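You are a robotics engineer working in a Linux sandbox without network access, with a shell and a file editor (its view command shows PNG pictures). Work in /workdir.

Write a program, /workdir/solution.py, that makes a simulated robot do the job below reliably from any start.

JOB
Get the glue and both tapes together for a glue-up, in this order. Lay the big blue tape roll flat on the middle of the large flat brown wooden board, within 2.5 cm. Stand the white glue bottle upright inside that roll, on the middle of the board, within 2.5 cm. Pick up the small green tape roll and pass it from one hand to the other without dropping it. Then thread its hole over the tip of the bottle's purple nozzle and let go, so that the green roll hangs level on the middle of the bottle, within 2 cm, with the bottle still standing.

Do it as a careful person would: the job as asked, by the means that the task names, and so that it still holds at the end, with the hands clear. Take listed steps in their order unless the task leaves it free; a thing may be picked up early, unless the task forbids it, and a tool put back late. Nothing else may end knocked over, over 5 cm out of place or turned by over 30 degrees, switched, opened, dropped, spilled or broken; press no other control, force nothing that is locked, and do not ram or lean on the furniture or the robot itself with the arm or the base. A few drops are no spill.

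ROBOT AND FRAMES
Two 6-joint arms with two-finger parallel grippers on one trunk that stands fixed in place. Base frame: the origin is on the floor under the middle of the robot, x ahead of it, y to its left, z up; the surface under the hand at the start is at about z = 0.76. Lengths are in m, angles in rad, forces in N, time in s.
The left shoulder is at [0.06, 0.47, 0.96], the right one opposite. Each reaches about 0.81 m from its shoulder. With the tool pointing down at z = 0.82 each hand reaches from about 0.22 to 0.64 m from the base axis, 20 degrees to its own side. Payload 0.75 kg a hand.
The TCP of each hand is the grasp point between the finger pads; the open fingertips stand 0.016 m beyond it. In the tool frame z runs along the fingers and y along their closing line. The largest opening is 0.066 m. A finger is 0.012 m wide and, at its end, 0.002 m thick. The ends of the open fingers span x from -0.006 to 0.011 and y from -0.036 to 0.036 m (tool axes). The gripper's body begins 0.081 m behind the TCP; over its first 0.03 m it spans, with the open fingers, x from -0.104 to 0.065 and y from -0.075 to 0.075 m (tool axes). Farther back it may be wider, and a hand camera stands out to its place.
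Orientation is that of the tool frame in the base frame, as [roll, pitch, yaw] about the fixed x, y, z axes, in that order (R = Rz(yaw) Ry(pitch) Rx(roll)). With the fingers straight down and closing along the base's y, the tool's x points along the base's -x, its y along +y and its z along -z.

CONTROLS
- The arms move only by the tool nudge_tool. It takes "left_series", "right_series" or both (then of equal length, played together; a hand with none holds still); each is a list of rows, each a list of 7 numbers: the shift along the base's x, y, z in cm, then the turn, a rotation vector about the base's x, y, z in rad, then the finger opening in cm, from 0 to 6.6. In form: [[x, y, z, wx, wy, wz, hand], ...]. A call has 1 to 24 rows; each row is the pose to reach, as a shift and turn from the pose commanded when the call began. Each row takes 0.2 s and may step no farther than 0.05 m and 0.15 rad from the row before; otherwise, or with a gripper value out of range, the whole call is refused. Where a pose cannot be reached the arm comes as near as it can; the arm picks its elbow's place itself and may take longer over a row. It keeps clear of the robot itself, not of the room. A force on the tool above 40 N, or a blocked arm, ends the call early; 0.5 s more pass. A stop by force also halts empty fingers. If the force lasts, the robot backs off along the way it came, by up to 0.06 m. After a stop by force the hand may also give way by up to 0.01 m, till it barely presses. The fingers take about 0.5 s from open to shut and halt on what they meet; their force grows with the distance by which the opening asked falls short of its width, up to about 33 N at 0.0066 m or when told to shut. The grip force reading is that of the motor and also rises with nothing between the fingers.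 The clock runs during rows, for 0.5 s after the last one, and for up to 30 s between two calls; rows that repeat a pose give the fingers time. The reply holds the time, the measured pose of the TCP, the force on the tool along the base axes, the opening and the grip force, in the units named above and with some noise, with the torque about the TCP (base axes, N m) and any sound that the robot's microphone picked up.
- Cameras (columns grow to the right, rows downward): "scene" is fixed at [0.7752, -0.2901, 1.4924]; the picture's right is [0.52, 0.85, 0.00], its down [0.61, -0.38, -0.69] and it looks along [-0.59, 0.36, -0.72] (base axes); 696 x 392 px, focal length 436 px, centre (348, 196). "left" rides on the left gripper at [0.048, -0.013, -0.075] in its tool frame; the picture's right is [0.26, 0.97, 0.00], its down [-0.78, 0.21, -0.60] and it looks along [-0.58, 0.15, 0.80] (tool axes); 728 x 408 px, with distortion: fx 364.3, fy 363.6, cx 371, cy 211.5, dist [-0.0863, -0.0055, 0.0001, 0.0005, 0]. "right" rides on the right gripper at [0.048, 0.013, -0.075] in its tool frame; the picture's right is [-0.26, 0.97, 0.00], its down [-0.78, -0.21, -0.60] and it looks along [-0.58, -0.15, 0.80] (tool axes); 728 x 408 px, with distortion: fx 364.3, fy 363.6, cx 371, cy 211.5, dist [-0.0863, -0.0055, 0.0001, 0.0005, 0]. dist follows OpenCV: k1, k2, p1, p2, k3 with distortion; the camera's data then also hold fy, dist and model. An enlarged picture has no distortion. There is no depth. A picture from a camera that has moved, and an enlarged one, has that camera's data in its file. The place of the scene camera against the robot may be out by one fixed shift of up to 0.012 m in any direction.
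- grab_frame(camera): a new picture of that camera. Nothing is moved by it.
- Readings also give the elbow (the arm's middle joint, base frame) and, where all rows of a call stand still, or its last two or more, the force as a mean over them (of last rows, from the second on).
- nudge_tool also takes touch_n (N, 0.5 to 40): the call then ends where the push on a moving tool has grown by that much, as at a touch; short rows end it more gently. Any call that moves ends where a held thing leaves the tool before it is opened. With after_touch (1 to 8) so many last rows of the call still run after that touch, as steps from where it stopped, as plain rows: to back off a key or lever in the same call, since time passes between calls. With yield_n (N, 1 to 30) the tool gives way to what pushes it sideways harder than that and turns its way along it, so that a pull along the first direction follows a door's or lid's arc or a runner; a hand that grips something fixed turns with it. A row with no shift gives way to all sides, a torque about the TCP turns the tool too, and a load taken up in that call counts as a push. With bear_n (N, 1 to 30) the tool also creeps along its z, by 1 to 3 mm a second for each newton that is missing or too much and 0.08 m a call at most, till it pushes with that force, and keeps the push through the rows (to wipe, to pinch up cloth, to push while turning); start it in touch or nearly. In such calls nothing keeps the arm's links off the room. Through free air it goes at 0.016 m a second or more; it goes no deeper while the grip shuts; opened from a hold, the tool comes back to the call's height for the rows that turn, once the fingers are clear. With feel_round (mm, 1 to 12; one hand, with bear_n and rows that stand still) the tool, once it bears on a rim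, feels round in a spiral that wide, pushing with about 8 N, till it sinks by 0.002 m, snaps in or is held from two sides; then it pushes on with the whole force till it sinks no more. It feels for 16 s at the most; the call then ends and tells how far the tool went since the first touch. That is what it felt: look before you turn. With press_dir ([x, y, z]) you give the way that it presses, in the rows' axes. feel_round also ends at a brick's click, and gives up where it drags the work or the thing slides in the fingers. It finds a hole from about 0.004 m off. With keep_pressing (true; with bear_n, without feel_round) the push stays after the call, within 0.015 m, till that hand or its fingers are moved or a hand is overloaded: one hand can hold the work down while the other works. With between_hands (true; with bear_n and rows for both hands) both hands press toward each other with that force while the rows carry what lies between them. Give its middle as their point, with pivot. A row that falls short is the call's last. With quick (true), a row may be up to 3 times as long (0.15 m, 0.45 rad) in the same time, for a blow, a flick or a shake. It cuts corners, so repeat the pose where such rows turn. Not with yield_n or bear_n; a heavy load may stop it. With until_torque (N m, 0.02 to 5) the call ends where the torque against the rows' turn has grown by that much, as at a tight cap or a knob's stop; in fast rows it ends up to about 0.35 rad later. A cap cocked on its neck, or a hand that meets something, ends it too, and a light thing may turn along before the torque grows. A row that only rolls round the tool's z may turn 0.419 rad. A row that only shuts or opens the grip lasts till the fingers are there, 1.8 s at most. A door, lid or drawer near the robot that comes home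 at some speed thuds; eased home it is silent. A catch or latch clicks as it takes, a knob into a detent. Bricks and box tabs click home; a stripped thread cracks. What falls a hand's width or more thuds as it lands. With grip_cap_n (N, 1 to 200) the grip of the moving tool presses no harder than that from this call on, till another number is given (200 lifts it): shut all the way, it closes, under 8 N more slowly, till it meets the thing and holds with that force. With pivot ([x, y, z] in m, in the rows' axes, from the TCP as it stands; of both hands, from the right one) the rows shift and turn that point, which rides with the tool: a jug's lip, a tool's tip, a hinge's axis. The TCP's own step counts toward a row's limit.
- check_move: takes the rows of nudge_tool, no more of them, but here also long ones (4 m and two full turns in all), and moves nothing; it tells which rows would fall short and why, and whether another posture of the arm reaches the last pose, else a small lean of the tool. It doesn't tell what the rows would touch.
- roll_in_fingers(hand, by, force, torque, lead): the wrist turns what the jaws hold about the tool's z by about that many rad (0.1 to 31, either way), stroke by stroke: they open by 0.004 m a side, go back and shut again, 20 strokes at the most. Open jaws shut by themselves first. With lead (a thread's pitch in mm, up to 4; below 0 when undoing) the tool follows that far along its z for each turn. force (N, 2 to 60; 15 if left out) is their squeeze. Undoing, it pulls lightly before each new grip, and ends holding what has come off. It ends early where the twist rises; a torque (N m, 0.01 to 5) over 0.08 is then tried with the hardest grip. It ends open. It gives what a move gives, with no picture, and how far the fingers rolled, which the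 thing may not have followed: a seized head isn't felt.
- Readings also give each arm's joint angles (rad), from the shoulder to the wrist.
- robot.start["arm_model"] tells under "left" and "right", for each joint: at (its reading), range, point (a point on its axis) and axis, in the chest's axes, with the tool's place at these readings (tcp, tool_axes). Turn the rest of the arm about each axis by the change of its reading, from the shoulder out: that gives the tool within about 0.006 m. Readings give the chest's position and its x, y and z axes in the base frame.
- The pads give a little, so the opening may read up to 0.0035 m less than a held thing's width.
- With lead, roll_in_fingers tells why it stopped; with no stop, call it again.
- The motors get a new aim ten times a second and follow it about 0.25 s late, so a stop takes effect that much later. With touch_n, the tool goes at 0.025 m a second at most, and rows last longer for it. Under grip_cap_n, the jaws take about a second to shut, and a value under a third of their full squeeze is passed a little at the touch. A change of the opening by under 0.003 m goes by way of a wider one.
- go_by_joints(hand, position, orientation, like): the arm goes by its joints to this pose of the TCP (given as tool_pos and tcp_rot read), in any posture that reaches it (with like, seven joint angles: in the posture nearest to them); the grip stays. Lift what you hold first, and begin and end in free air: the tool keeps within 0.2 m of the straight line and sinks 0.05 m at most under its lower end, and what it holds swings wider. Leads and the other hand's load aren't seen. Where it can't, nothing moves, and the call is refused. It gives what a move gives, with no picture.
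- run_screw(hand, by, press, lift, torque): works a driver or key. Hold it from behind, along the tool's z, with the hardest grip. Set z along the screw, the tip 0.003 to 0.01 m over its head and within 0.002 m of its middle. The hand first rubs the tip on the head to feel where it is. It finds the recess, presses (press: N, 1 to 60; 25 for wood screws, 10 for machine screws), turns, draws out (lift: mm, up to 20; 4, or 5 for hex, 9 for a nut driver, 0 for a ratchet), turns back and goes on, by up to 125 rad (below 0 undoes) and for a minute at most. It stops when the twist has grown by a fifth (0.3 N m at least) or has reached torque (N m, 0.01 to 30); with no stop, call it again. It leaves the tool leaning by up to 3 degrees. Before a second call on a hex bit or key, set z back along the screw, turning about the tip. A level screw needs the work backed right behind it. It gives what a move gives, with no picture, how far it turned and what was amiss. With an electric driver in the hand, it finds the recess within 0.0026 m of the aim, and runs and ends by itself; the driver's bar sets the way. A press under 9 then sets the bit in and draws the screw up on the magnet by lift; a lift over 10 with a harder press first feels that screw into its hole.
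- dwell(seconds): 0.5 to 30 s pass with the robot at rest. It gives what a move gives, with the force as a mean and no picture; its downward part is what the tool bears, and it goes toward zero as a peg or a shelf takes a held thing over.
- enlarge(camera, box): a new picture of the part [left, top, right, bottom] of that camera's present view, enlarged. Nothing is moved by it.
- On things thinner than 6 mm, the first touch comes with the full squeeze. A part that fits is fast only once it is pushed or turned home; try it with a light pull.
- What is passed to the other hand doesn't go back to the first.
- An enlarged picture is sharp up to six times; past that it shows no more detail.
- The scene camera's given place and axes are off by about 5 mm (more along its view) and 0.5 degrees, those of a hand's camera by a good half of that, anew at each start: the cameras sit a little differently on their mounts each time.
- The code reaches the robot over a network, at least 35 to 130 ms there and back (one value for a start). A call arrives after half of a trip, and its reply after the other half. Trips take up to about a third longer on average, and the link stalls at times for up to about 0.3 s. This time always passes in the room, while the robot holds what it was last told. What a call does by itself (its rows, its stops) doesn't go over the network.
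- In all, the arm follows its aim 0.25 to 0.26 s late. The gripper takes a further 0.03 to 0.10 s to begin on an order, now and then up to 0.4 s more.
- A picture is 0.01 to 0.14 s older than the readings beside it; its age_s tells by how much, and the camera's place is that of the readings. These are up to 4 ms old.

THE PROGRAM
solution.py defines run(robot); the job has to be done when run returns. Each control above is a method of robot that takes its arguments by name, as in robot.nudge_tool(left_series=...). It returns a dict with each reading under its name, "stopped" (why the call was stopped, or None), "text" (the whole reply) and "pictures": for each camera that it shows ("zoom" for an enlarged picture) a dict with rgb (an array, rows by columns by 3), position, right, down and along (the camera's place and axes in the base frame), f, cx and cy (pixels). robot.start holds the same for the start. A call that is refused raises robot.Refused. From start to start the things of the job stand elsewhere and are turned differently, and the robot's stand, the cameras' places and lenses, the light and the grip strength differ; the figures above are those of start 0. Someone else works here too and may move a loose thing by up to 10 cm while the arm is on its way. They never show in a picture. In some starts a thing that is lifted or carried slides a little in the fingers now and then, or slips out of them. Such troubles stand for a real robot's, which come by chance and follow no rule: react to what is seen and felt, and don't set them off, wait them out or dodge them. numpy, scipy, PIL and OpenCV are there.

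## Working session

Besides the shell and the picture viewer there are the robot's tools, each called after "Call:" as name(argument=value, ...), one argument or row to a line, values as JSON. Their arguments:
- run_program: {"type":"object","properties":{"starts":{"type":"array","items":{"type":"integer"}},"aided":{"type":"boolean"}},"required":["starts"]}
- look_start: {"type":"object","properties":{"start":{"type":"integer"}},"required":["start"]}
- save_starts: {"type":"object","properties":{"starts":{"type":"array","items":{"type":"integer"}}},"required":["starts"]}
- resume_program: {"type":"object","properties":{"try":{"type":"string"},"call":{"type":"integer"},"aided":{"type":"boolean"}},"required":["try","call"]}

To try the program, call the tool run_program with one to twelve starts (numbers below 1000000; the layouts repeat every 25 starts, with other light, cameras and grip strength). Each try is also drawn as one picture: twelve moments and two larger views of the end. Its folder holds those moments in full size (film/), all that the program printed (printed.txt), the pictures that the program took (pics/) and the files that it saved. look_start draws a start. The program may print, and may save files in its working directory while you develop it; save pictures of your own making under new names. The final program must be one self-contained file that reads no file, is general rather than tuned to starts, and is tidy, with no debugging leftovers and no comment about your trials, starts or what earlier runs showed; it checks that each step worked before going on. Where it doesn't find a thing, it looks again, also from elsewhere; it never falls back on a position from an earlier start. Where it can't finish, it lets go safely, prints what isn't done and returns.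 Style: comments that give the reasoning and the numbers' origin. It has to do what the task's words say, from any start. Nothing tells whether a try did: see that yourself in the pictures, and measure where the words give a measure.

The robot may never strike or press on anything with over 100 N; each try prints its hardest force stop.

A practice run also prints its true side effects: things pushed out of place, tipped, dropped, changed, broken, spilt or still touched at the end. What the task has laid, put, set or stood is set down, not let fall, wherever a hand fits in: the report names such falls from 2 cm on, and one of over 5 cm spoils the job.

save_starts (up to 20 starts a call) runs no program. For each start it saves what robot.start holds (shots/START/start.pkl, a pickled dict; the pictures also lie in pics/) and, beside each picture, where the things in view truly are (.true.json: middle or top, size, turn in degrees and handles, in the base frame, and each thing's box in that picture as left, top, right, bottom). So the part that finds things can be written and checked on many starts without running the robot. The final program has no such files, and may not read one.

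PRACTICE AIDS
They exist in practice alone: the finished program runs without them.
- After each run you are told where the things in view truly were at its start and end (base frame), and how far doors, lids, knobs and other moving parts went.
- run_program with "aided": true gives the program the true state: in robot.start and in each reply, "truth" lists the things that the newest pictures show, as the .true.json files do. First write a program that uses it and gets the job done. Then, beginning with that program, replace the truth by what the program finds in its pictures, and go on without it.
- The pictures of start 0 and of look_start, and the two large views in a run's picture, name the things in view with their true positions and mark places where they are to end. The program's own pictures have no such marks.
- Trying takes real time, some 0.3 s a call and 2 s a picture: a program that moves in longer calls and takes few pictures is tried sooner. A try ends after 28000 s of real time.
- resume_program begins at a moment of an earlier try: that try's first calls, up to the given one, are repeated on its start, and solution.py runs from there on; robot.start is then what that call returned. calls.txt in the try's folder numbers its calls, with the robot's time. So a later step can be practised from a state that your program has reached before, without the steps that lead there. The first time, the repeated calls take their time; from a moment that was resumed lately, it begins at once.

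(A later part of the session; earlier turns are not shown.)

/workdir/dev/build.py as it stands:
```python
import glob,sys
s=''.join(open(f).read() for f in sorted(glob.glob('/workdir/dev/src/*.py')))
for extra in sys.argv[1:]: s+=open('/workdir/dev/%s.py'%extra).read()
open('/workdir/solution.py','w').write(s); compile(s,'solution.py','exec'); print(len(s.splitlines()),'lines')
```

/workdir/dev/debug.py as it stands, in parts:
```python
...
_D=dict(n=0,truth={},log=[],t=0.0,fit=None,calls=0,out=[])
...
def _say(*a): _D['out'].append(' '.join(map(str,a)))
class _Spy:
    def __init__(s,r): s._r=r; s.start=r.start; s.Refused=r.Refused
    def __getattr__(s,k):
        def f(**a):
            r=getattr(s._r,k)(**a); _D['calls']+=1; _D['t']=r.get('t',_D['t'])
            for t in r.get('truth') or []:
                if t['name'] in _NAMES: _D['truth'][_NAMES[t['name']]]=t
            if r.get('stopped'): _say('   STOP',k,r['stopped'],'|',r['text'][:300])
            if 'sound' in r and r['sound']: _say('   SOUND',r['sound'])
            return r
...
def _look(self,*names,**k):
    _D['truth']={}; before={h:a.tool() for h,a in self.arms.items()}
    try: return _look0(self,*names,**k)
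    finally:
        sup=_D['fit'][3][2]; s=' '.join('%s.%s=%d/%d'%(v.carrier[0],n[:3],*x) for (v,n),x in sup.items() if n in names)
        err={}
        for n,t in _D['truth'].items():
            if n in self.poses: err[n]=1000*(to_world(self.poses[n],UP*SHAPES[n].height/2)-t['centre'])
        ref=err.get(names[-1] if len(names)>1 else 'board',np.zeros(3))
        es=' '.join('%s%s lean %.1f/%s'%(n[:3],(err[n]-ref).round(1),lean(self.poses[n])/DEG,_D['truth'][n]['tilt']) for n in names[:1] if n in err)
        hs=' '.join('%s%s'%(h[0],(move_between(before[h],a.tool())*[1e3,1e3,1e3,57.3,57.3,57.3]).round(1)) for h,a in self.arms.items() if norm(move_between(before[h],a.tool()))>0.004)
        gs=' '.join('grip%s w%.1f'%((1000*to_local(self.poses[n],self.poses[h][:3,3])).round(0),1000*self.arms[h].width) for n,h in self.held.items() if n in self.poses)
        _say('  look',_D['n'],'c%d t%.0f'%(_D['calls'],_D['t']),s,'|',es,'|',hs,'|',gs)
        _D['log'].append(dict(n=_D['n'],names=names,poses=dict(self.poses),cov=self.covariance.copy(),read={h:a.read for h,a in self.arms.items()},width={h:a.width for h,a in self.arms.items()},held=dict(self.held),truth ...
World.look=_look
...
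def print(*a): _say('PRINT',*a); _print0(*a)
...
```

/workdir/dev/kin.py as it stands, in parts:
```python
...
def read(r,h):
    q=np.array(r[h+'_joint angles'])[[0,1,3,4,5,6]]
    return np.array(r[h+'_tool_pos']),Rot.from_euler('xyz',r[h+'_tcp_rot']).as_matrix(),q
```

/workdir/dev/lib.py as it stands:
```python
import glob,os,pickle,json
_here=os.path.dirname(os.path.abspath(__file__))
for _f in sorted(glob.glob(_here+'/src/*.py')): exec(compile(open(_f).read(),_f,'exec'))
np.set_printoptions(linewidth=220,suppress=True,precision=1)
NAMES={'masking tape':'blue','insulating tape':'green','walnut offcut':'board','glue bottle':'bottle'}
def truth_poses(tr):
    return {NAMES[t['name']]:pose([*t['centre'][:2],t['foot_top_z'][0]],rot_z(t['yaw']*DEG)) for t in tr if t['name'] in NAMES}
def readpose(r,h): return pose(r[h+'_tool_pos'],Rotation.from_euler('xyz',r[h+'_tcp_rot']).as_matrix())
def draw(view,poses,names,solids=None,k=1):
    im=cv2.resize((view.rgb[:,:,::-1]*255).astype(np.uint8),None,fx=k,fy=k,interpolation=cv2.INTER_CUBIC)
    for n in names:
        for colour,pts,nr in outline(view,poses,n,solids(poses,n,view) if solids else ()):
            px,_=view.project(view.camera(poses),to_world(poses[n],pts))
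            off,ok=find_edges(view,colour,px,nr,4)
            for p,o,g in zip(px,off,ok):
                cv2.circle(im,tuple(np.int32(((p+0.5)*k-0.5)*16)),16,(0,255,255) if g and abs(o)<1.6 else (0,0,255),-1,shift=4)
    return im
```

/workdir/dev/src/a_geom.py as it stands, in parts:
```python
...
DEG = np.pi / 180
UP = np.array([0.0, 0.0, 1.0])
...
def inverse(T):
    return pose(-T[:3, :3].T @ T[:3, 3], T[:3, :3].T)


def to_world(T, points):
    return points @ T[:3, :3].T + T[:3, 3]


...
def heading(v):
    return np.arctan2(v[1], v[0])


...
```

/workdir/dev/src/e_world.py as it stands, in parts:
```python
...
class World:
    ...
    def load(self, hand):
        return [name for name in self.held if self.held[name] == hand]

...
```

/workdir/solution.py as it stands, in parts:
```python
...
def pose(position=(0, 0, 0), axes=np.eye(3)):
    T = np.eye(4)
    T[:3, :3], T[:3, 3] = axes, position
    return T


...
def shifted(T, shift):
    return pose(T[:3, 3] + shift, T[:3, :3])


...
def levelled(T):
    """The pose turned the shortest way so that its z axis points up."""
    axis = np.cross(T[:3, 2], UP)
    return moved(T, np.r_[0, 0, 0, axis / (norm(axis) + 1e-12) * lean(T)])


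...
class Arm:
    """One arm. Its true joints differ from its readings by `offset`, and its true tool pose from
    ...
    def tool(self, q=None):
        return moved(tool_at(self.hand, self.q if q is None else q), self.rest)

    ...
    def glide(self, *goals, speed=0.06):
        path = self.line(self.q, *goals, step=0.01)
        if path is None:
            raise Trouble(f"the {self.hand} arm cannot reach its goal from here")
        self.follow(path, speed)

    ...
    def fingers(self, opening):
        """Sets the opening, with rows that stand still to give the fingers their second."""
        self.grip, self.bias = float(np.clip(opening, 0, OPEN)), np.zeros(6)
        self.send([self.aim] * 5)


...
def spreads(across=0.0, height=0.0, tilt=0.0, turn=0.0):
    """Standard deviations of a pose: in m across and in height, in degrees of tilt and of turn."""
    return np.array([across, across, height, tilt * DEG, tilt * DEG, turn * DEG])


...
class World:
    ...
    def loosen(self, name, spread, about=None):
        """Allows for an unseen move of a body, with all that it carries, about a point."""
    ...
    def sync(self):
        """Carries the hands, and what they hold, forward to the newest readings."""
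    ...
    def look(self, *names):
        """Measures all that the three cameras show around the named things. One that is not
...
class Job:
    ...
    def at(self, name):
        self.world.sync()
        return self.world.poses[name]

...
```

Call:
run_program(
  starts=[0],
  aided=true,
)

```text
start 0: the program ran to its end; ended at 214 s after 213 calls; force stops 0; side effects: insulating tape doesn't lie flat; picture: runs/009_start0/film.png
truly, at the start (base frame, m): masking tape middle [0.265, 0.043, 0.772], turned -7.0 degrees; walnut offcut middle [0.461, -0.036, 0.77], turned -94.0 degrees; glue bottle middle [0.433, 0.114, 0.847], turned 59.0 degrees; insulating tape middle [0.239, -0.222, 0.769], turned -41.0 degrees; polishing cloth middle [0.516, -0.27, 0.768], its own corners [[0.455, -0.14, 0.761], [0.534, -0.291, 0.761], [0.558, -0.399, 0.761], [0.654, -0.259, 0.761]], 70% lying open; bench brush middle [0.518, 0.269, 0.783], turned -90.0 degrees
truly, at the end (base frame, m): masking tape middle [0.462, -0.036, 0.792], turned -81.0 degrees; walnut offcut middle [0.461, -0.036, 0.77], turned -94.0 degrees; glue bottle middle [0.463, -0.035, 0.867], turned 44.0 degrees; insulating tape middle [0.465, -0.035, 0.91], turned -123.0 degrees; bench brush middle [0.518, 0.269, 0.783], turned -90.0 degrees; red test probe middle [0.675, -0.005, 0.765], turned -90.0 degrees; polishing cloth middle [0.516, -0.27, 0.768], its own corners [[0.455, -0.14, 0.761], [0.534, -0.291, 0.761], [0.558, -0.399, 0.761], [0.654, -0.259, 0.761]], 70% lying open; pencil middle [0.595, 0.255, 0.764], turned -81.0 degrees; black test probe middle [0.675, 0.145, 0.765], turned -90.0 degrees; guitar end jack plug middle [0.65, -0.23, 0.767], turned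 179.0 degrees
[]
looks 47 calls 213 real 298
```

```bash
cd /workdir && cat runs/009_start0/trace.txt | tail -n +13 | cut -c1-260; cat runs/009_start0/printed.txt
```

```text
  look 9 c40 t32 s.blu=187/187 s.boa=115/117 l.blu=156/156 l.boa=56/56 r.blu=64/71 r.boa=24/29 | blu[-0.3 -0.   0.7] lean 0.9/1 | l[-6.2  4.3 -1.6 -0.2 -0.1  0.9] r[-1.9 -1.2  0.6  0.   0.4 -0.4] | grip[ 23. -40.  21.] w17.3
  look 10 c44 t35 s.blu=192/193 s.boa=113/116 l.blu=154/155 l.boa=56/56 r.blu=64/71 r.boa=30/31 | blu[-0.3  0.7  0.1] lean 0.3/0 |  | grip[ 23. -40.  21.] w17.3
  look 11 c48 t38 s.blu=185/185 s.boa=107/111 l.blu=152/153 l.boa=41/43 r.blu=64/72 r.boa=7/8 | blu[0.6 0.4 1. ] lean 0.1/0 |  | grip[ 23. -40.  20.] w17.3
  look 12 c52 t42 s.blu=183/184 s.boa=91/95 l.blu=153/153 l.boa=40/40 r.blu=63/71 r.boa=4/4 | blu[ 0.2  0.  -0.1] lean 0.2/0 |  | grip[ 23. -40.  21.] w17.3
let_go right blue q[0.94, 0.91, 1.01, -0.27, 1.3, 1.82] c52
  look 13 c57 t50 s.blu=258/259 s.boa=99/103 l.blu=181/183 l.boa=38/40 r.blu=141/144 r.boa=26/26 | blu[-0.1  0.1  1. ] lean 0.1/0 | r[ 0.2  0.8  0.2 -0.1  0.2  0.3] | 
take right bottle tilt 45 q[1.13, 0.47, 1.35, -0.44, 0.62, 0.63] c61
  look 14 c64 t57 s.bot=177/200 l.bot=113/133 r.bot=175/201 | bot[0.5 0.1 1.3] lean 0.2/0 | l[-0.9  0.1  1.7  0.  -0.3  0.1] r[ 0.4  1.2  1.3 -0.9 -0.6  0.1] | 
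  look 15 c68 t62 s.bot=176/200 l.bot=115/132 r.bot=180/201 | bot[0.4 0.2 1.2] lean 0.2/0 | r[ 1.  -1.8  0.9  0.1  0.   0.6] | 
  look 16 c72 t65 s.bot=129/156 l.bot=112/132 r.bot=144/172 | bot[0.6 0.2 1.2] lean 0.2/0 | r[ 0.5  0.1 -0.3  0.2 -0.1 -0.1] | 
   glide miss [ -0.3  -1.4 -10.1 -16.3   8.6  -0.1]
  look 17 c77 t71 s.bot=126/151 l.bot=86/117 r.bot=102/139 | bot[ 0.5 -0.4 -0.3] lean 1.5/1 | l[-0.2 -0.3  0.3  0.  -0.3 -0.1] r[-0.7  0.1  0.3  0.4 -0.2 -0. ] | grip[ -3.   1. 144.] w28.9
set_down right bottle c77
  look 18 c81 t76 s.blu=181/182 s.bot=123/140 l.blu=183/189 l.bot=82/107 r.bot=108/139 | bot[ 0.9  0.4 -0.6] lean 0.3/1 | r[-4.4 -0.8 -1.1  0.1 -0.7 -0.2] | grip[ -2.   1. 144.] w28.9
  look 19 c85 t79 s.blu=180/180 s.bot=122/138 l.blu=185/189 l.bot=86/107 r.bot=111/139 | bot[ 0.2  0.8 -0.4] lean 0.4/0 | r[ 0.2  0.  -0.1  0.  -0.3 -0.1] | grip[ -2.   1. 144.] w28.9
  look 20 c89 t82 s.blu=184/185 s.bot=127/143 l.blu=176/177 l.bot=79/109 r.bot=111/140 | bot[ 0.1 -0.1 -0.7] lean 0.2/0 |  | grip[ -1.   1. 144.] w28.9
   glide miss [ 2.3 -1.5  0.3  3.3 -4.  -1.4]
  look 21 c93 t86 s.blu=189/190 s.bot=130/142 l.blu=182/183 l.bot=59/90 r.bot=108/141 | bot[ 0.   1.  -0.7] lean 0.3/0 |  | grip[ -1.   1. 144.] w28.9
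   glide miss [-0.  -1.  -1.8  0.7  5.2  0.6]
  look 22 c97 t88 s.blu=190/190 s.bot=128/143 l.blu=181/184 l.bot=58/88 r.bot=119/153 | bot[ 0.8  0.3 -0.8] lean 0.3/0 |  | grip[ -1.   1. 144.] w28.9
   glide miss [ 0.4  1.5  3.2  2.  -7.1  2.5]
  look 23 c101 t92 s.blu=188/190 s.bot=109/135 l.blu=183/186 l.bot=53/83 r.bot=108/142 | bot[-0.2  0.2 -0.8] lean 0.3/0 |  | grip[ -1.   1. 144.] w28.9
let_go right bottle q[0.95, 0.47, 1.58, -0.83, 0.44, 1.08] c101
  look 24 c106 t99 s.blu=192/192 s.bot=131/170 l.blu=182/185 l.bot=88/109 r.bot=142/160 | bot[0.4 0.8 0. ] lean 0.1/0 | r[-2.5  2.2 -1.3 -0.1  0.8  0.6] | 
take right green tilt 0 q[0.9, 0.0, 2.21, 0.0, 0.93, 0.16] c109
  look 25 c112 t106 s.gre=252/258 l.gre=217/233 r.gre=254/254 | gre[ 1.6 -1.3  1.7] lean 0.2/0 | l[-1.1 -0.4  7.2 -0.3  1.   0.3] r[-5.9 12.   1.5  2.   1.7 -0.6] | 
  look 26 c116 t110 s.gre=220/233 l.gre=210/227 r.gre=234/236 | gre[ 1.8 -1.2  1.8] lean 0.2/0 |  | 
  look 27 c121 t115 s.gre=90/94 l.gre=163/179 r.gre=194/196 | gre[ 1.8 -1.2  1.8] lean 0.2/0 |  | 
  look 28 c126 t120 s.gre=93/94 l.gre=176/176 r.gre=161/163 | gre[ 1.7 -1.4  1.8] lean 1.4/1 |  | grip[ 18. -14.  21.] w12.9
hand_over  c126
  look 29 c131 t132 s.gre=204/206 l.gre=106/115 r.gre=160/162 | gre[ 2.3 -1.7  1.3] lean 1.0/1 | r[-1.6  1.7 -1.4  0.6  0.8 -0.5] | grip[ 18. -14.  21.] w12.7
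take left green tilt 89 q[1.55, 0.44, 1.92, 0.64, -0.88, 1.14] c135
  look 30 c138 t139 s.gre=205/206 l.gre=82/122 r.gre=160/162 | gre[ 2.6 -1.7  1.7] lean 0.9/1 | l[-20.2  -3.5 -11.9   1.7   1.3  -1.5] r[ 0.3 -1.2  0.2  0.  -0.   0.5] | grip[ 18. -14.  21.] w12.7
  look 31 c142 t143 s.gre=204/205 l.gre=105/120 r.gre=160/162 | gre[ 2.7 -2.   1. ] lean 1.0/1 | l[-5.1 -3.6 -7.  -0.7 -1.3  1.7] r[ 0.1 -0.4  0.2  0.  -0.   0.2] | grip[ 18. -14.  21.] w12.7
  look 32 c146 t145 s.gre=205/206 l.gre=80/96 r.gre=160/162 | gre[ 3.5 -2.   1. ] lean 1.0/1 | l[ 0.   0.6 -0.2  0.1 -0.5 -0.2] | grip[ 18. -14.  21.] w12.7
  look 33 c151 t150 s.gre=202/203 l.gre=87/95 r.gre=106/108 | gre[ 3.3 -2.   1.2] lean 1.1/1 | l[ 0.8  3.1 -0.3 -0.1 -0.1 -1.1] | grip[ 18. -14.  21.] w12.7
  look 34 c155 t152 s.gre=204/205 l.gre=83/94 r.gre=105/105 | gre[ 3.2 -2.   1.2] lean 1.2/1 | l[-0.6 -0.2  0.5 -0.1 -0.2  0.1] | grip[ 18. -14.  21.] w12.7
  look 35 c161 t160 s.gre=248/254 l.gre=87/95 r.gre=217/219 | gre[ 3.1 -1.6  0.9] lean 1.0/1 | l[-0.3 -0.  -0.2 -0.1 -0.5  0. ] | grip[-19. -30.  10.] w18.1
set_down left green c164
  look 36 c168 t170 s.gre=175/178 s.bot=118/157 l.gre=91/94 l.bot=143/161 r.gre=103/128 r.bot=81/103 | gre[ 0.3 -0.7 -0.6] lean 0.6/1 | l[-1.   2.7  0.9 -0.8  0.2  0.7] r[ 0.5  2.7  0.5 -1.  -1.2  0.2] | grip[-18. -29.   9.] w18.1
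  look 37 c172 t173 s.gre=175/179 s.bot=110/150 l.gre=91/94 l.bot=131/146 r.gre=107/124 r.bot=81/104 | gre[ 0.1 -0.7 -0.6] lean 0.2/0 |  | grip[-18. -29.  10.] w18.1
  look 38 c176 t177 s.gre=194/196 s.bot=81/129 l.gre=89/89 l.bot=90/101 r.gre=137/140 r.bot=52/83 | gre[ 0.  -0.7 -0.6] lean 0.1/0 |  | grip[-19. -28.  10.] w18.1
  look 39 c180 t181 s.gre=190/194 s.bot=89/136 l.gre=90/93 l.bot=96/107 r.gre=134/140 r.bot=53/83 | gre[ 0.3 -0.1 -1. ] lean 0.1/0 |  | grip[-19. -28.  10.] w18.1
  look 40 c184 t184 s.gre=194/195 s.bot=83/123 l.gre=94/95 l.bot=88/100 r.gre=135/140 r.bot=52/81 | gre[ 0.3 -0.6 -0.3] lean 0.2/0 |  | grip[-19. -28.  10.] w18.1
  look 41 c188 t187 s.gre=193/195 s.bot=82/130 l.gre=92/95 l.bot=91/101 r.gre=135/140 r.bot=55/82 | gre[-0.1 -0.8 -1. ] lean 0.1/0 |  | grip[-19. -28.  10.] w18.1
  look 42 c192 t191 s.gre=195/195 s.bot=88/127 l.gre=86/87 l.bot=98/117 r.gre=119/127 r.bot=41/67 | gre[ 0.2 -0.3 -0.7] lean 0.2/0 |  | grip[-19. -29.  10.] w18.1
  look 43 c196 t195 s.gre=192/194 s.bot=87/125 l.gre=88/89 l.bot=75/83 r.gre=128/135 r.bot=39/66 | gre[ 0.   0.1 -0.8] lean 0.5/0 |  | grip[-19. -28.  10.] w18.1
   glide miss [-0.  -0.8  1.9 -8.  -2.2 -5.6]
  look 44 c200 t198 s.gre=191/193 s.bot=88/124 l.gre=88/89 l.bot=105/114 r.gre=126/138 r.bot=37/65 | gre[-0.3 -0.6 -1.3] lean 0.5/1 |  | grip[-18. -28.  10.] w18.1
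  look 45 c204 t201 s.gre=191/193 s.bot=86/124 l.gre=83/88 l.bot=108/117 r.gre=125/136 r.bot=38/66 | gre[ 0.  -0.8 -0.8] lean 0.3/0 |  | grip[-18. -29.  10.] w18.1
  look 46 c208 t206 s.gre=189/191 s.bot=85/134 l.gre=79/80 l.bot=103/120 r.gre=120/127 r.bot=42/62 | gre[-0.5  0.1  0.2] lean 0.1/0 |  | grip[-19. -28.  10.] w18.1
let_go left green q[1.1, 0.71, 1.76, 0.68, -1.03, 1.16] c208
  look 47 c213 t213 s.gre=192/193 s.bot=106/159 l.gre=139/140 l.bot=93/131 r.gre=97/133 r.bot=47/69 | gre[-0.4 -0.6 -0.6] lean 6.9/7 | l[-1.6 -4.9 -2.1 -0.3  0.8  0.2] | 
PRINT []
[]
looks 47 calls 213 real 298
```

View /workdir/runs/009_start0/film.png

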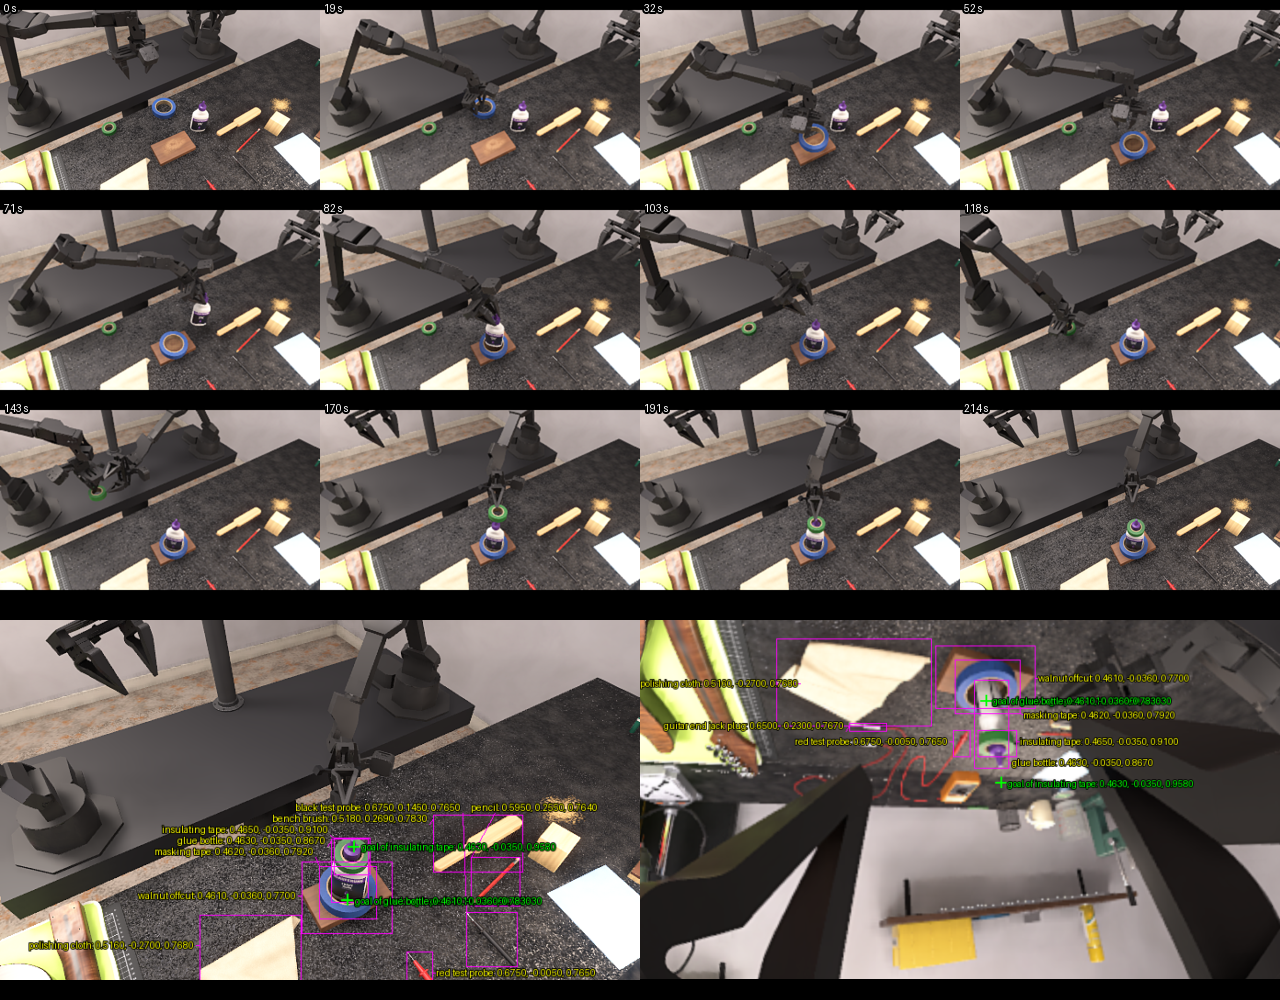

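```bash
cd /workdir
python3 - <<'E'
import cv2,numpy as np
cv2.imwrite('/workdir/dev/t.png',cv2.resize(np.vstack([cv2.imread('/workdir/runs/009_start0/look%03d.jpg'%i) for i in (33,46,47)]),None,fx=0.75,fy=0.75,interpolation=cv2.INTER_AREA))
E
tail -22 runs/009_start0/calls.txt | cut -c1-150; ls runs/009_start0/pics | tail -8
```

```text
192 191.6 s enlarge
193 194.6 s nudge_tool
194 194.7 s enlarge
195 194.8 s enlarge
196 195.0 s enlarge
197 197.9 s nudge_tool
198 198.0 s enlarge
199 198.2 s enlarge
200 198.3 s enlarge
201 201.2 s nudge_tool
202 201.4 s enlarge
203 201.5 s enlarge
204 201.7 s enlarge
205 205.7 s nudge_tool
206 205.8 s enlarge
207 206.0 s enlarge
208 206.1 s enlarge
209 209.6 s nudge_tool
210 213.1 s nudge_tool
211 213.2 s enlarge
212 213.3 s enlarge
213 213.5 s enlarge
235_zoom.json
235_zoom.png
239_zoom.json
239_zoom.png
240_zoom.json
240_zoom.png
241_zoom.json
241_zoom.png
```

View /workdir/dev/t.png

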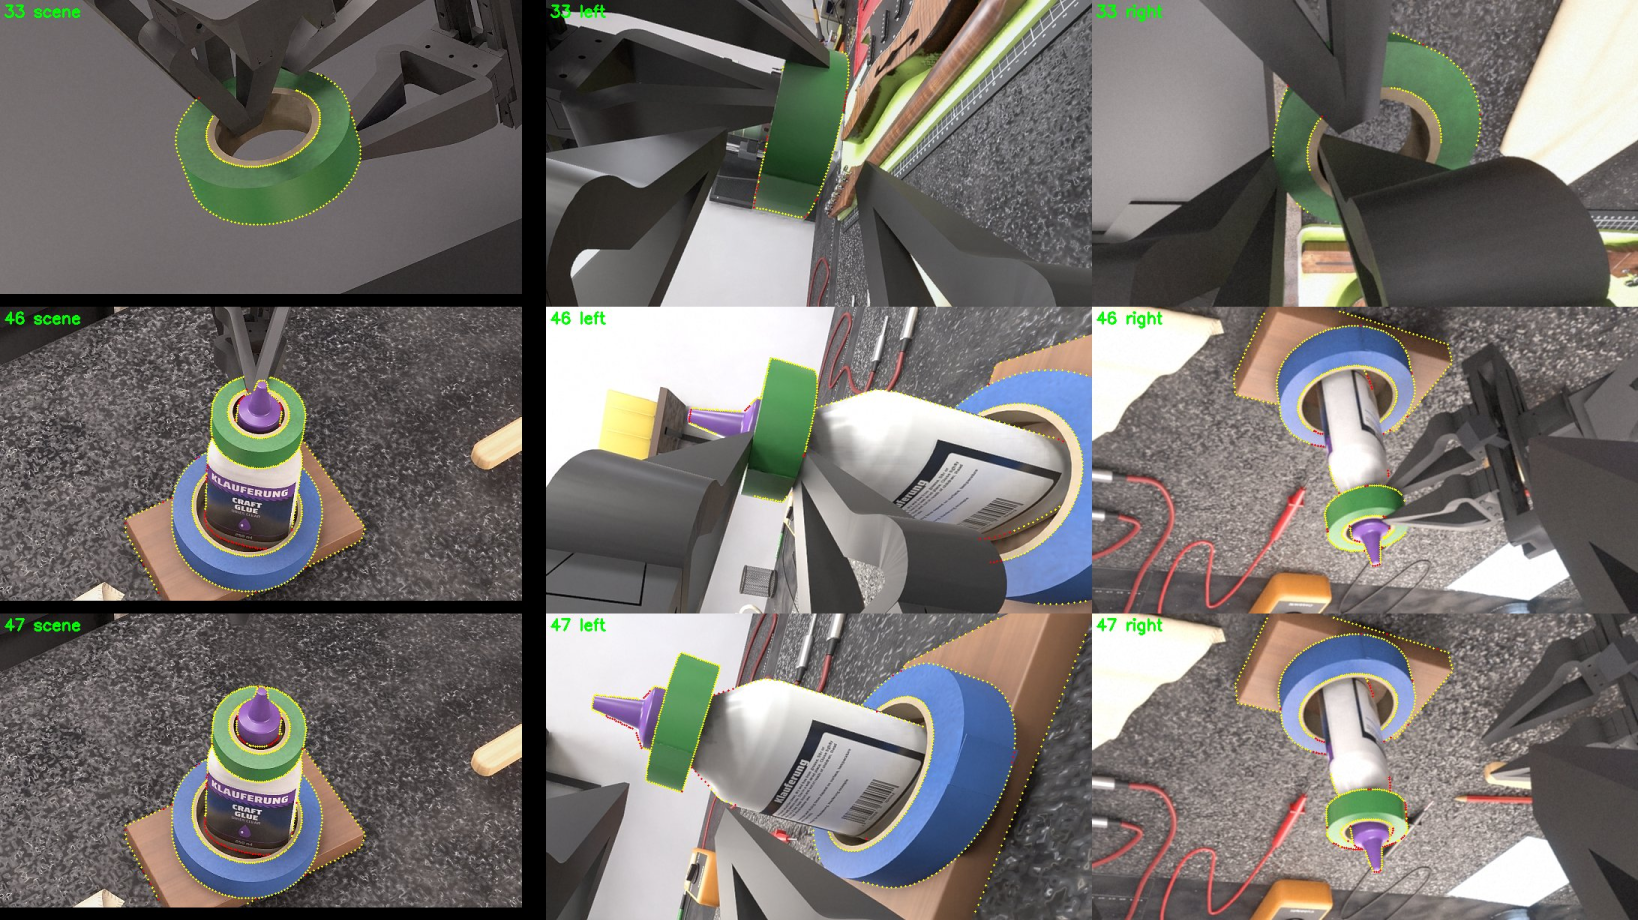

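```bash
cd /workdir && python3 - <<'E'
p='/workdir/dev/debug.py'; s=open(p).read()
s=s.replace("mounts=dict(self.mounts),before=before))","mounts=dict(self.mounts),before=before,calls=_D['calls'],synced=dict(self.synced),lenses={c:{k:(v if k!='rgb' else v.shape) for k,v in l.items()} for c,l in self.lenses.items()},arms={h:{k:np.copy(v) for k,v in a.__dict__.items() if k not in('robot','hand')} for h,a in self.arms.items()}))")
s=s.replace("""        _say('  look',""","""        if names[0]=='green' and 'bottle' in names and 'green' in self.poses and 'bottle' in self.poses:
            G=inverse(self.poses['bottle'])@self.poses['green']; gs+=' seat%s tip%s'%((1000*to_world(G,UP*0.0095)-[0,0,9.5]).round(1),(G[:2,2]/DEG).round(1))
        _say('  look',""")
open(p,'w').write(s)
E
python3 - <<'E'
import sys; sys.path.insert(0,'/workdir/dev')
from lib import *
L=pickle.load(open('/workdir/runs/009_start0/log.pkl','rb'))
for e in L[-3:]:
    G=inverse(e['poses']['bottle'])@e['poses']['green']; H=inverse(e['poses']['bottle'])@e['poses']['left']
    print(1000*G[:3,3],G[:2,2]/DEG,'hand',1000*H[:3,3],e['truth']['green'])
E
python3 dev/build.py debug
```

```text
[  0.2  -0.  140.7] [0.2 0.2] hand [ -7.8  32.9 150.3] {'name': 'insulating tape', 'centre': [0.463, -0.034, 0.931], 'size': [0.062, 0.062, 0.019], 'yaw': -124.0, 'tilt': 0, 'foot_top_z': [0.921, 0.941]}
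[ -0.2  -1.1 125.7] [-0.  -0.2] hand [ -8.1  31.8 135.5] {'name': 'insulating tape', 'centre': [0.464, -0.036, 0.916], 'size': [0.062, 0.062, 0.019], 'yaw': -124.0, 'tilt': 0, 'foot_top_z': [0.906, 0.925]}
[  0.4  -0.5 120. ] [ 1.8 -6.8] hand [-37.1 115.  134.4] {'name': 'insulating tape', 'centre': [0.465, -0.035, 0.91], 'size': [0.062, 0.062, 0.019], 'yaw': -123.0, 'tilt': 7, 'foot_top_z': [0.897, 0.924]}
1458 lines
```

Call:
run_program(
  starts=[1,3,4,5],
  aided=true,
)

```text
start 1: the program ran to its end; ended at 243 s after 243 calls; force stops 0; side effects: none; picture: runs/010_start1/film.png
truly, at the start (base frame, m): masking tape middle [0.291, -0.036, 0.772], turned -114.0 degrees; walnut offcut middle [0.542, -0.026, 0.77], turned 83.0 degrees; glue bottle middle [0.437, 0.079, 0.847], turned -8.0 degrees; insulating tape middle [0.324, -0.263, 0.769], turned 5.0 degrees; polishing cloth middle [0.516, -0.27, 0.768], its own corners [[0.455, -0.14, 0.761], [0.534, -0.291, 0.761], [0.558, -0.399, 0.761], [0.654, -0.259, 0.761]], 70% lying open; guitar end jack plug middle [0.65, -0.23, 0.767], turned 179.0 degrees; bench brush middle [0.518, 0.269, 0.783], turned -90.0 degrees
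truly, at the end (base frame, m): masking tape middle [0.542, -0.026, 0.792], turned -177.0 degrees; walnut offcut middle [0.542, -0.026, 0.77], turned 83.0 degrees; glue bottle middle [0.542, -0.025, 0.867], turned -15.0 degrees; insulating tape middle [0.544, -0.025, 0.91], turned 79.0 degrees; red test probe middle [0.675, -0.005, 0.765], turned -90.0 degrees; black test probe middle [0.675, 0.145, 0.765], turned -90.0 degrees; bench brush middle [0.518, 0.269, 0.783], turned -90.0 degrees; polishing cloth middle [0.516, -0.27, 0.768], its own corners [[0.455, -0.14, 0.761], [0.534, -0.291, 0.761], [0.558, -0.399, 0.761], [0.654, -0.259, 0.761]], 70% lying open; pencil middle [0.595, 0.255, 0.764], turned -81.0 degrees; guitar end jack plug middle [0.65, -0.23, 0.767], turned 179.0 degrees; amp end jack plug middle [0.72, -0.23, 0.767], turned 178.0 degrees; guitar neck middle [0.539, -0.507, 0.787], turned -90.0 degrees; maple test block middle [0.61, 0.4, 0.795], turned -78.0 degrees
truly, parts that move: meter dial turns from 0 (shut) to 110 (open) degrees: 0 at the start, 0 to 0 on the way, 0 at the end
Trying again: the left arm refused a move: it found no way there; nothing moved
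Trying again: the left arm refused a move: it found no way there; nothing moved
[]
looks 50 calls 241 real 358

start 3: the program ran to its end; ended at 185 s after 199 calls; force stops 0; side effects: insulating tape doesn't lie flat; picture: runs/010_start3/film.png
truly, at the start (base frame, m): masking tape middle [0.328, 0.019, 0.772], turned 46.0 degrees; walnut offcut middle [0.56, -0.022, 0.77], turned 75.0 degrees; glue bottle middle [0.4, 0.162, 0.847], turned 102.0 degrees; insulating tape middle [0.338, -0.363, 0.769], turned -149.0 degrees; bench brush middle [0.568, 0.219, 0.783], turned -90.0 degrees; pencil middle [0.645, 0.205, 0.764], turned -81.0 degrees
truly, at the end (base frame, m): masking tape middle [0.559, -0.021, 0.792], turned 0.0 degrees; walnut offcut middle [0.56, -0.022, 0.77], turned 75.0 degrees; glue bottle middle [0.559, -0.02, 0.867], turned 75.0 degrees; insulating tape middle [0.561, -0.021, 0.91], turned 125.0 degrees; bench brush middle [0.568, 0.219, 0.783], turned -90.0 degrees; pencil middle [0.645, 0.205, 0.764], turned -81.0 degrees; black test probe middle [0.725, 0.095, 0.765], turned -90.0 degrees; red test probe middle [0.725, -0.055, 0.765], turned -90.0 degrees; maple test block middle [0.66, 0.35, 0.795], turned -78.0 degrees; polishing cloth middle [0.566, -0.32, 0.768], its own corners [[0.506, -0.19, 0.761], [0.584, -0.341, 0.761], [0.609, -0.449, 0.761], [0.704, -0.309, 0.761]], 70% lying open; guitar end jack plug middle [0.7, -0.279, 0.767], turned 179.0 degrees
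truly, parts that move: meter dial turns from 0 (shut) to 110 (open) degrees: 0 at the start, 0 to 0 on the way, 0 at the end
[]
looks 42 calls 199 real 269

start 4: the program ran to its end; ended at 229 s after 236 calls; force stops 0; side effects: insulating tape doesn't lie flat; picture: runs/010_start4/film.png
truly, at the start (base frame, m): masking tape middle [0.254, -0.081, 0.772], turned -180.0 degrees; walnut offcut middle [0.484, -0.036, 0.77], turned 175.0 degrees; glue bottle middle [0.447, 0.123, 0.847], turned -88.0 degrees; insulating tape middle [0.339, -0.217, 0.769], turned -34.0 degrees; polishing cloth middle [0.516, -0.27, 0.768], its own corners [[0.456, -0.14, 0.761], [0.534, -0.291, 0.761], [0.559, -0.399, 0.761], [0.654, -0.259, 0.761]], 70% lying open; bench brush middle [0.518, 0.269, 0.783], turned -90.0 degrees; pencil middle [0.595, 0.255, 0.764], turned -81.0 degrees; guitar end jack plug middle [0.65, -0.229, 0.767], turned 179.0 degrees
truly, at the end (base frame, m): masking tape middle [0.484, -0.034, 0.792], turned -90.0 degrees; walnut offcut middle [0.484, -0.036, 0.77], turned 175.0 degrees; glue bottle middle [0.485, -0.033, 0.867], turned -134.0 degrees; insulating tape middle [0.487, -0.033, 0.91], turned -82.0 degrees; bench brush middle [0.518, 0.269, 0.783], turned -90.0 degrees; red test probe middle [0.675, -0.005, 0.765], turned -90.0 degrees; pencil middle [0.595, 0.255, 0.764], turned -81.0 degrees; polishing cloth middle [0.516, -0.27, 0.768], its own corners [[0.456, -0.14, 0.761], [0.534, -0.291, 0.761], [0.559, -0.399, 0.761], [0.654, -0.259, 0.761]], 70% lying open; black test probe middle [0.675, 0.145, 0.765], turned -90.0 degrees; guitar end jack plug middle [0.65, -0.229, 0.767], turned 179.0 degrees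; amp end jack plug middle [0.72, -0.23, 0.767], turned 178.0 degrees
truly, parts that move: meter dial turns from 0 (shut) to 110 (open) degrees: 0 at the start, 0 to 0 on the way, 0 at the end
Trying again: something has moved
[]
looks 50 calls 236 real 331

start 5: the program ran to its end; ended at 184 s after 203 calls; force stops 0; side effects: insulating tape doesn't lie flat; picture: runs/010_start5/film.png
truly, at the start (base frame, m): masking tape middle [0.33, -0.03, 0.772], turned -90.0 degrees; walnut offcut middle [0.504, 0.024, 0.77], turned 120.0 degrees; glue bottle middle [0.266, 0.092, 0.847], turned -126.0 degrees; insulating tape middle [0.343, -0.148, 0.769], turned 88.0 degrees; bench brush middle [0.518, 0.269, 0.783], turned -90.0 degrees; pencil middle [0.595, 0.255, 0.764], turned -81.0 degrees; maple test block middle [0.61, 0.4, 0.795], turned -78.0 degrees; polishing cloth middle [0.516, -0.27, 0.768], its own corners [[0.455, -0.14, 0.761], [0.534, -0.291, 0.761], [0.558, -0.399, 0.761], [0.654, -0.259, 0.761]], 70% lying open; black test probe middle [0.675, 0.145, 0.765], turned -90.0 degrees
truly, at the end (base frame, m): masking tape middle [0.505, 0.023, 0.792], turned -45.0 degrees; walnut offcut middle [0.504, 0.024, 0.77], turned 120.0 degrees; glue bottle middle [0.505, 0.024, 0.867], turned -165.0 degrees; insulating tape middle [0.507, 0.023, 0.91], turned 5.0 degrees; bench brush middle [0.518, 0.269, 0.783], turned -90.0 degrees; pencil middle [0.595, 0.255, 0.764], turned -81.0 degrees; black test probe middle [0.675, 0.145, 0.765], turned -90.0 degrees; red test probe middle [0.675, -0.005, 0.765], turned -90.0 degrees; maple test block middle [0.61, 0.4, 0.795], turned -78.0 degrees; polishing cloth middle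 [0.516, -0.27, 0.768], its own corners [[0.455, -0.14, 0.761], [0.534, -0.291, 0.761], [0.558, -0.399, 0.761], [0.654, -0.259, 0.761]], 70% lying open; guitar end jack plug middle [0.65, -0.23, 0.767], turned 179.0 degrees
truly, parts that move: meter dial turns from 0 (shut) to 110 (open) degrees: 0 at the start, 0 to 0 on the way, 0 at the end
[]
looks 45 calls 203 real 280
```

```bash
cd /workdir && python3 - <<'E'
import sys; sys.path.insert(0,'/workdir/dev')
from lib import *
for s in (1,3,4,5):
  L=pickle.load(open(f'/workdir/runs/010_start{s}/log.pkl','rb'))
  for e in L[-2:]:
    G=inverse(e['poses']['bottle'])@e['poses']['green']; H=inverse(e['poses']['bottle'])@e['poses']['left']
    print(s,1000*G[:3,3],G[:2,2]/DEG,'hand',1000*H[:3,3],e['truth']['green']['tilt'],e['truth']['green']['foot_top_z'],e['truth']['bottle']['tilt'],'yaw est',heading(e['poses']['bottle'][:3,0])/DEG, e['truth']['bottle']['yaw'])
E
grep -n -B4 -A4 "PRINT Try" runs/010_start1/trace.txt | cut -c1-230;  grep -n -B4 -A5 "PRINT Try" runs/010_start4/trace.txt | cut -c1-230; grep -n -i refus runs/010_start1/calls.txt; python3 -c "
import pickle; s=pickle.load(open('shots/1/start.pkl','rb')); print(s['text'][:600]); print(s['left_joint angles'], s['right_joint angles'])"
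```

```text
1 [ -0.   -1.6 125.5] [ 0.4 -0.3] hand [-33.2   2.5 135.8] 1 [0.906, 0.926] 0 yaw est -15.30558330753081 -15.0
1 [  1.1   0.  120. ] [ 5.4 -0. ] hand [-123.     8.   139.7] 5 [0.898, 0.923] 0 yaw est -15.22884241531142 -15.0
3 [ -1.1   0.9 126.5] [ 0.2 -0.4] hand [ 11.9  32.1 137. ] 0 [0.907, 0.927] 0 yaw est 74.00534652946052 75.0
3 [ -0.4  -0.3 120. ] [-1.9 -6.3] hand [ 32.1 119.2 139. ] 7 [0.896, 0.924] 0 yaw est 74.00002827496351 75.0
4 [ -0.5  -0.6 128.6] [-0.1  0.3] hand [ -8.7  34.6 138.2] 0 [0.909, 0.928] 0 yaw est 44.402676458112076 -134.0
4 [  0.4  -0.7 120.1] [ 2.1 -5.5] hand [-35.5 118.1 135.9] 6 [0.896, 0.924] 0 yaw est 44.85224094815853 -134.0
5 [ -0.3  -0.1 125.2] [ 0.4 -0.2] hand [-21.3  25.7 135.6] 1 [0.906, 0.925] 0 yaw est 15.260131026427338 -165.0
5 [  0.8  -0.2 120. ] [ 4.3 -4.6] hand [-84.4  88.2 138.3] 6 [0.896, 0.924] 0 yaw est 15.269295704330304 -165.0
44-  look 29 c133 t123 s.gre=141/156 l.gre=116/127 r.gre=194/200 | gre[-1.1  1.9  0.9] lean 0.2/0 |  | 
45-  look 30 c138 t128 s.gre=135/135 l.gre=119/151 r.gre=160/162 | gre[-1.7  1.7  0.1] lean 1.2/1 |  | grip[-14.  18.  21.] w13.0
46-hand_over  c138
47-  look 31 c143 t137 s.gre=134/148 l.gre=93/94 r.gre=155/161 | gre[-0.2  1.3 -0.1] lean 0.4/0 | r[-0.1 -3.1  0.1  0.2 -0.8 -0.9] | grip[-14.  18.  21.] w13.0
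48:PRINT Trying again: the left arm refused a move: it found no way there; nothing moved
49-hand_over  c148
50-  look 32 c152 t154 s.gre=58/58 l.gre=85/122 r.gre=157/161 | gre[-0.2  0.7 -0.5] lean 0.4/1 | l[-0.6  0.7 -1.9 -0.2 -0.4  0.2] r[-0.2 -2.4 -0.7 -0.1  0.4  0.1] | grip[-14.  18.  21.] w13.0
51-take left green tilt 90 q[0.9, 0.23, 1.54, 1.8, 0.7, -0.3] c155
52-  look 33 c158 t160 l.gre=59/99 r.gre=157/161 | gre[-0.2  0.6 -0.6] lean 0.5/1 | l[-3.7  2.   4.1 -2.7 -0.5 -0.6] | grip[-14.  18.  21.] w13.0
--
61-   glide miss [-2.   0.8  3.1 -2.7 -7.1 -2.4]
62-  look 39 c183 t178 l.gre=75/96 r.gre=155/159 | gre[-4.   6.7 -2.1] lean 0.8/0 |  | grip[-15.  17.  21.] w13.0
63-  look 40 c188 t183 l.gre=28/45 r.gre=172/190 | gre[-0.7  1.7 -0.6] lean 0.7/1 | l[ 0.3  0.8  0.1 -0.2  0.2  0.4] | grip[-1. 40. 12.] w18.4
64-set_down left green c195
65:PRINT Trying again: the left arm refused a move: it found no way there; nothing moved
66-set_down left green c199
67-  look 41 c204 t207 s.gre=81/81 s.bot=96/108 l.gre=76/94 l.bot=45/46 r.gre=152/154 r.bot=135/158 | gre[-0.5  0.1 -1.1] lean 5.2/5 | l[ -0.3 -11.3  16.2  -3.6  -2.5  -3.6] r[ 2.   4.2 -0.1 -0.8  0.6  1. ] | grip[ 2. 35. 10.] w18
68-  look 42 c208 t210 s.gre=132/132 s.bot=79/97 l.gre=75/93 l.bot=115/129 r.gre=141/144 r.bot=128/150 | gre[ 0.1  0.2 -0.7] lean 0.4/1 | l[ 1.  -0.7  0.4 -0.  -0.   0.8] | grip[ 2. 34. 10.] w18.4 seat[  0.2   0.1 191.8] tip[0.5 0
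69-   glide miss [-0.   1.2 -2.4  1.3  7.3  1.5]
42-  look 30 c141 t134 s.gre=178/178 l.gre=134/145 r.gre=152/161 | gre[0.6 0.3 0.6] lean 0.9/1 | r[ 0.5  0.6 -2.1  0.3 -0.  -0.7] | grip[-15.  18.  20.] w13.8
43-take left green tilt 89 q[1.27, 0.62, 1.87, 0.24, -0.92, 1.42] c145
44-  look 31 c148 t140 s.gre=174/174 l.gre=49/99 r.gre=150/159 | gre[ 1.  -0.5  0.9] lean 0.7/1 | l[-10.1 -11.7   4.   -1.4   0.4  -1.8] | grip[-15.  18.  20.] w13.8
45-  look 32 c152 t144 s.gre=174/174 l.gre=95/104 r.gre=149/159 | gre[ 2.6 -1.5  0.9] lean 0.8/1 | l[-27.2  16.2   2.2  -1.7  -0.4   0.5] r[ 0.5 -0.4  0.1  0.   0.1  0.4] | grip[-15.  18.  21.] w13.8
46:PRINT Trying again: something has moved
47-hand_over  c154
48-  look 33 c158 t155 s.gre=201/201 l.gre=134/157 r.gre=148/160 | gre[ 1.6 -1.3  0.1] lean 0.5/1 | l[ 2.6 -3.  -0.8  0.2  1.2 -1.4] r[-1.3  0.7 -1.2 -0.  -0.4 -0.4] | grip[-15.  18.  21.] w13.8
49-take left green tilt 90 q[1.47, 0.37, 1.57, 1.14, -0.77, 0.56] c159
50-  look 34 c162 t158 s.gre=201/201 l.gre=95/106 r.gre=150/161 | gre[ 0.6 -1.2  0.4] lean 0.6/1 | l[-14.2   5.3   8.2  -1.3  -0.6  -0.5] | grip[-15.  18.  21.] w13.8
51-  look 35 c166 t162 s.gre=201/201 l.gre=100/109 r.gre=133/161 | gre[ 0.5 -0.7 -0.4] lean 0.6/1 | l[ 8.8  2.4  0.5 -0.   0.6 -1.8] | grip[-15.  18.  21.] w13.8
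t: 0.0
left_tool_pos: [0.2725, 0.0999, 1.0944]
left_tcp_rot: [3.131, -0.005, -3.142]
left_wrist_force: [0.0, 0.0, -0.6]
left_torque: [-0.04, 0.0, -0.01]
left_width: 0.0659
left_grasp_force: 0.1
left_joint angles: [1.049, 0.262, 0.0, 1.108, 0.0, 1.784, 1.049]
left_elbow: [0.1271, 0.353, 1.234]
right_tool_pos: [0.3307, -0.1273, 1.0497]
right_tcp_rot: [-3.129, -0.007, -3.14]
right_wrist_force: [-0.1, 0.3, -0.3]
right_torque: [0.06, 0.0, 0.0]
right_width: 0.0659
right_grasp_force: 0.0
right_joint angles: [0.902, 0.279, 0.0, 1.232, -0.002, 1.644, 0.901]
right_elbow: [0.147, -0.3599, 1.2322]
chest p
[1.049, 0.262, 0.0, 1.108, 0.0, 1.784, 1.049] [0.902, 0.279, 0.0, 1.232, -0.002, 1.644, 0.901]
```

```bash
cd /workdir
python3 - <<'E'
p='/workdir/dev/debug.py'; s=open(p).read()
s=s.replace("r=getattr(s._r,k)(**a); _D['calls']+=1;","_D['calls']+=1; r=getattr(s._r,k)(**a);")
s=s.replace("def __init__(s,r): s._r=r; s.start=r.start;","def __init__(s,r): s._r=r; s.start=r.start;")
open(p,'w').write(s)
E
cat > dev/mkres.py <<'E'
"python3 dev/mkres.py RUN LOOK file.py : solution.py that restores the state after that look and runs go(job) of file.py"
import sys,pickle,base64,zlib,os
run,n,f=sys.argv[1],int(sys.argv[2]),sys.argv[3]
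e=[e for e in pickle.load(open(f'/workdir/runs/{run}/log.pkl','rb')) if e['n']==n][0]
os.system('python3 /workdir/dev/build.py debug')
blob=base64.b64encode(zlib.compress(pickle.dumps(e))).decode()
open('/workdir/solution.py','a').write('''
import base64,zlib
def _run0(robot):
    e=_pickle.loads(zlib.decompress(base64.b64decode("%s")))
    w=World.__new__(World); w.robot=robot; w.poses=e['poses']; w.covariance=e['cov']; w.held=e['held']; w.mounts=e['mounts']; w.synced=e['synced']
    w.lenses={c:dict(l,rgb=np.zeros(l['rgb'])) for c,l in e['lenses'].items()}; w.arms={}
    for h,d in e['arms'].items():
        a=w.arms[h]=Arm.__new__(Arm); a.__dict__.update({k:(v if v.ndim else v.item()) for k,v in d.items()}); a.robot=robot; a.hand=h
    w.__dict__.update(e.get('world',{}))
    W0=World; globals()['World']=lambda r:w; j=Job(robot); globals()['World']=W0; j.__dict__.update(e.get('job',{})); _D['calls']=e['calls']; _D['n']=e['n']
    go(j)
'''%blob+open(f).read())
print('resume',run,'call',e['calls'])
E
cat > dev/x1.py <<'E'
def go(j):
    w=j.world; arm=j.arms['left']
    def goal(z,dx=0,dy=0):
        T=j.at('green'); return pose(to_world(j.at('bottle'),np.array([dx,dy,z])),levelled(T)[:3,:3])@inverse(T)@arm.tool()
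    def show(tag):
        w.look('green','bottle'); G=inverse(w.poses['bottle'])@w.poses['green']; print(tag,1000*G[:3,3],G[:2,2]/DEG,'true tilt',_D['truth']['green']['tilt'],_D['truth']['bottle']['tilt'])
    arm.glide(goal(0.125),speed=0.02); show('125')
    arm.glide(goal(0.118),speed=0.02); show('118')
    w.sync(); arm.fingers(arm.width+0.007); del w.held['green']; w.loosen('green',spreads(.002,.002,3,3)); show('open')
    T=arm.tool(); arm.glide(shifted(T,-0.03*T[:3,2]),speed=0.03); w.loosen('green',spreads(.002,.002,3,3)); show('out')
    w.robot.dwell(seconds=20); w.loosen('green',spreads(.002,.002,3,3)); show('20 s')
E
for s in 3 5; do tail -6 runs/010_start$s/trace.txt | cut -c1-30,150-300; done; python3 dev/mkres.py 010_start3 40 dev/x1.py
```

```text
  look 39 c186 t169 s.gre=182/  10.] w18.3 seat[  0.7  -0.7 157.6] tip[0.2 0. ]
  look 40 c190 t172 s.gre=184/  10.] w18.3 seat[ -0.1  -0.1 137.5] tip[ 0.1 -0.3]
  look 41 c194 t176 s.gre=184/  10.] w18.3 seat[ -1.1   0.8 126.5] tip[ 0.2 -0.4]
let_go left green q[0.89, 0.79
  look 42 c199 t185 s.gre=181/7  -1.3 119.9] tip[-1.9 -6.3]
PRINT []
  look 42 c190 t170 s.gre=162/ 10.] w18.3 seat[  1.2   0.8 137.4] tip[0.1 0.1]
  look 43 c194 t174 s.gre=161/ 10.] w18.3 seat[  1.1   0.3 140.2] tip[0.  0.1]
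  look 44 c198 t178 s.gre=159/0.   0.1 -0.3] | grip[-19. -27.  10.] w18.3 seat[ -0.3  -0.2 125.2] tip[ 0.4 -0.2]
let_go left green q[0.91, 0.65
  look 45 c203 t184 s.gre=158/  -0.2  0.1 -0.2] |  seat[  1.5  -1.  120. ] tip[ 4.3 -4.6]
PRINT []
1458 lines
resume 010_start3 call 190
```

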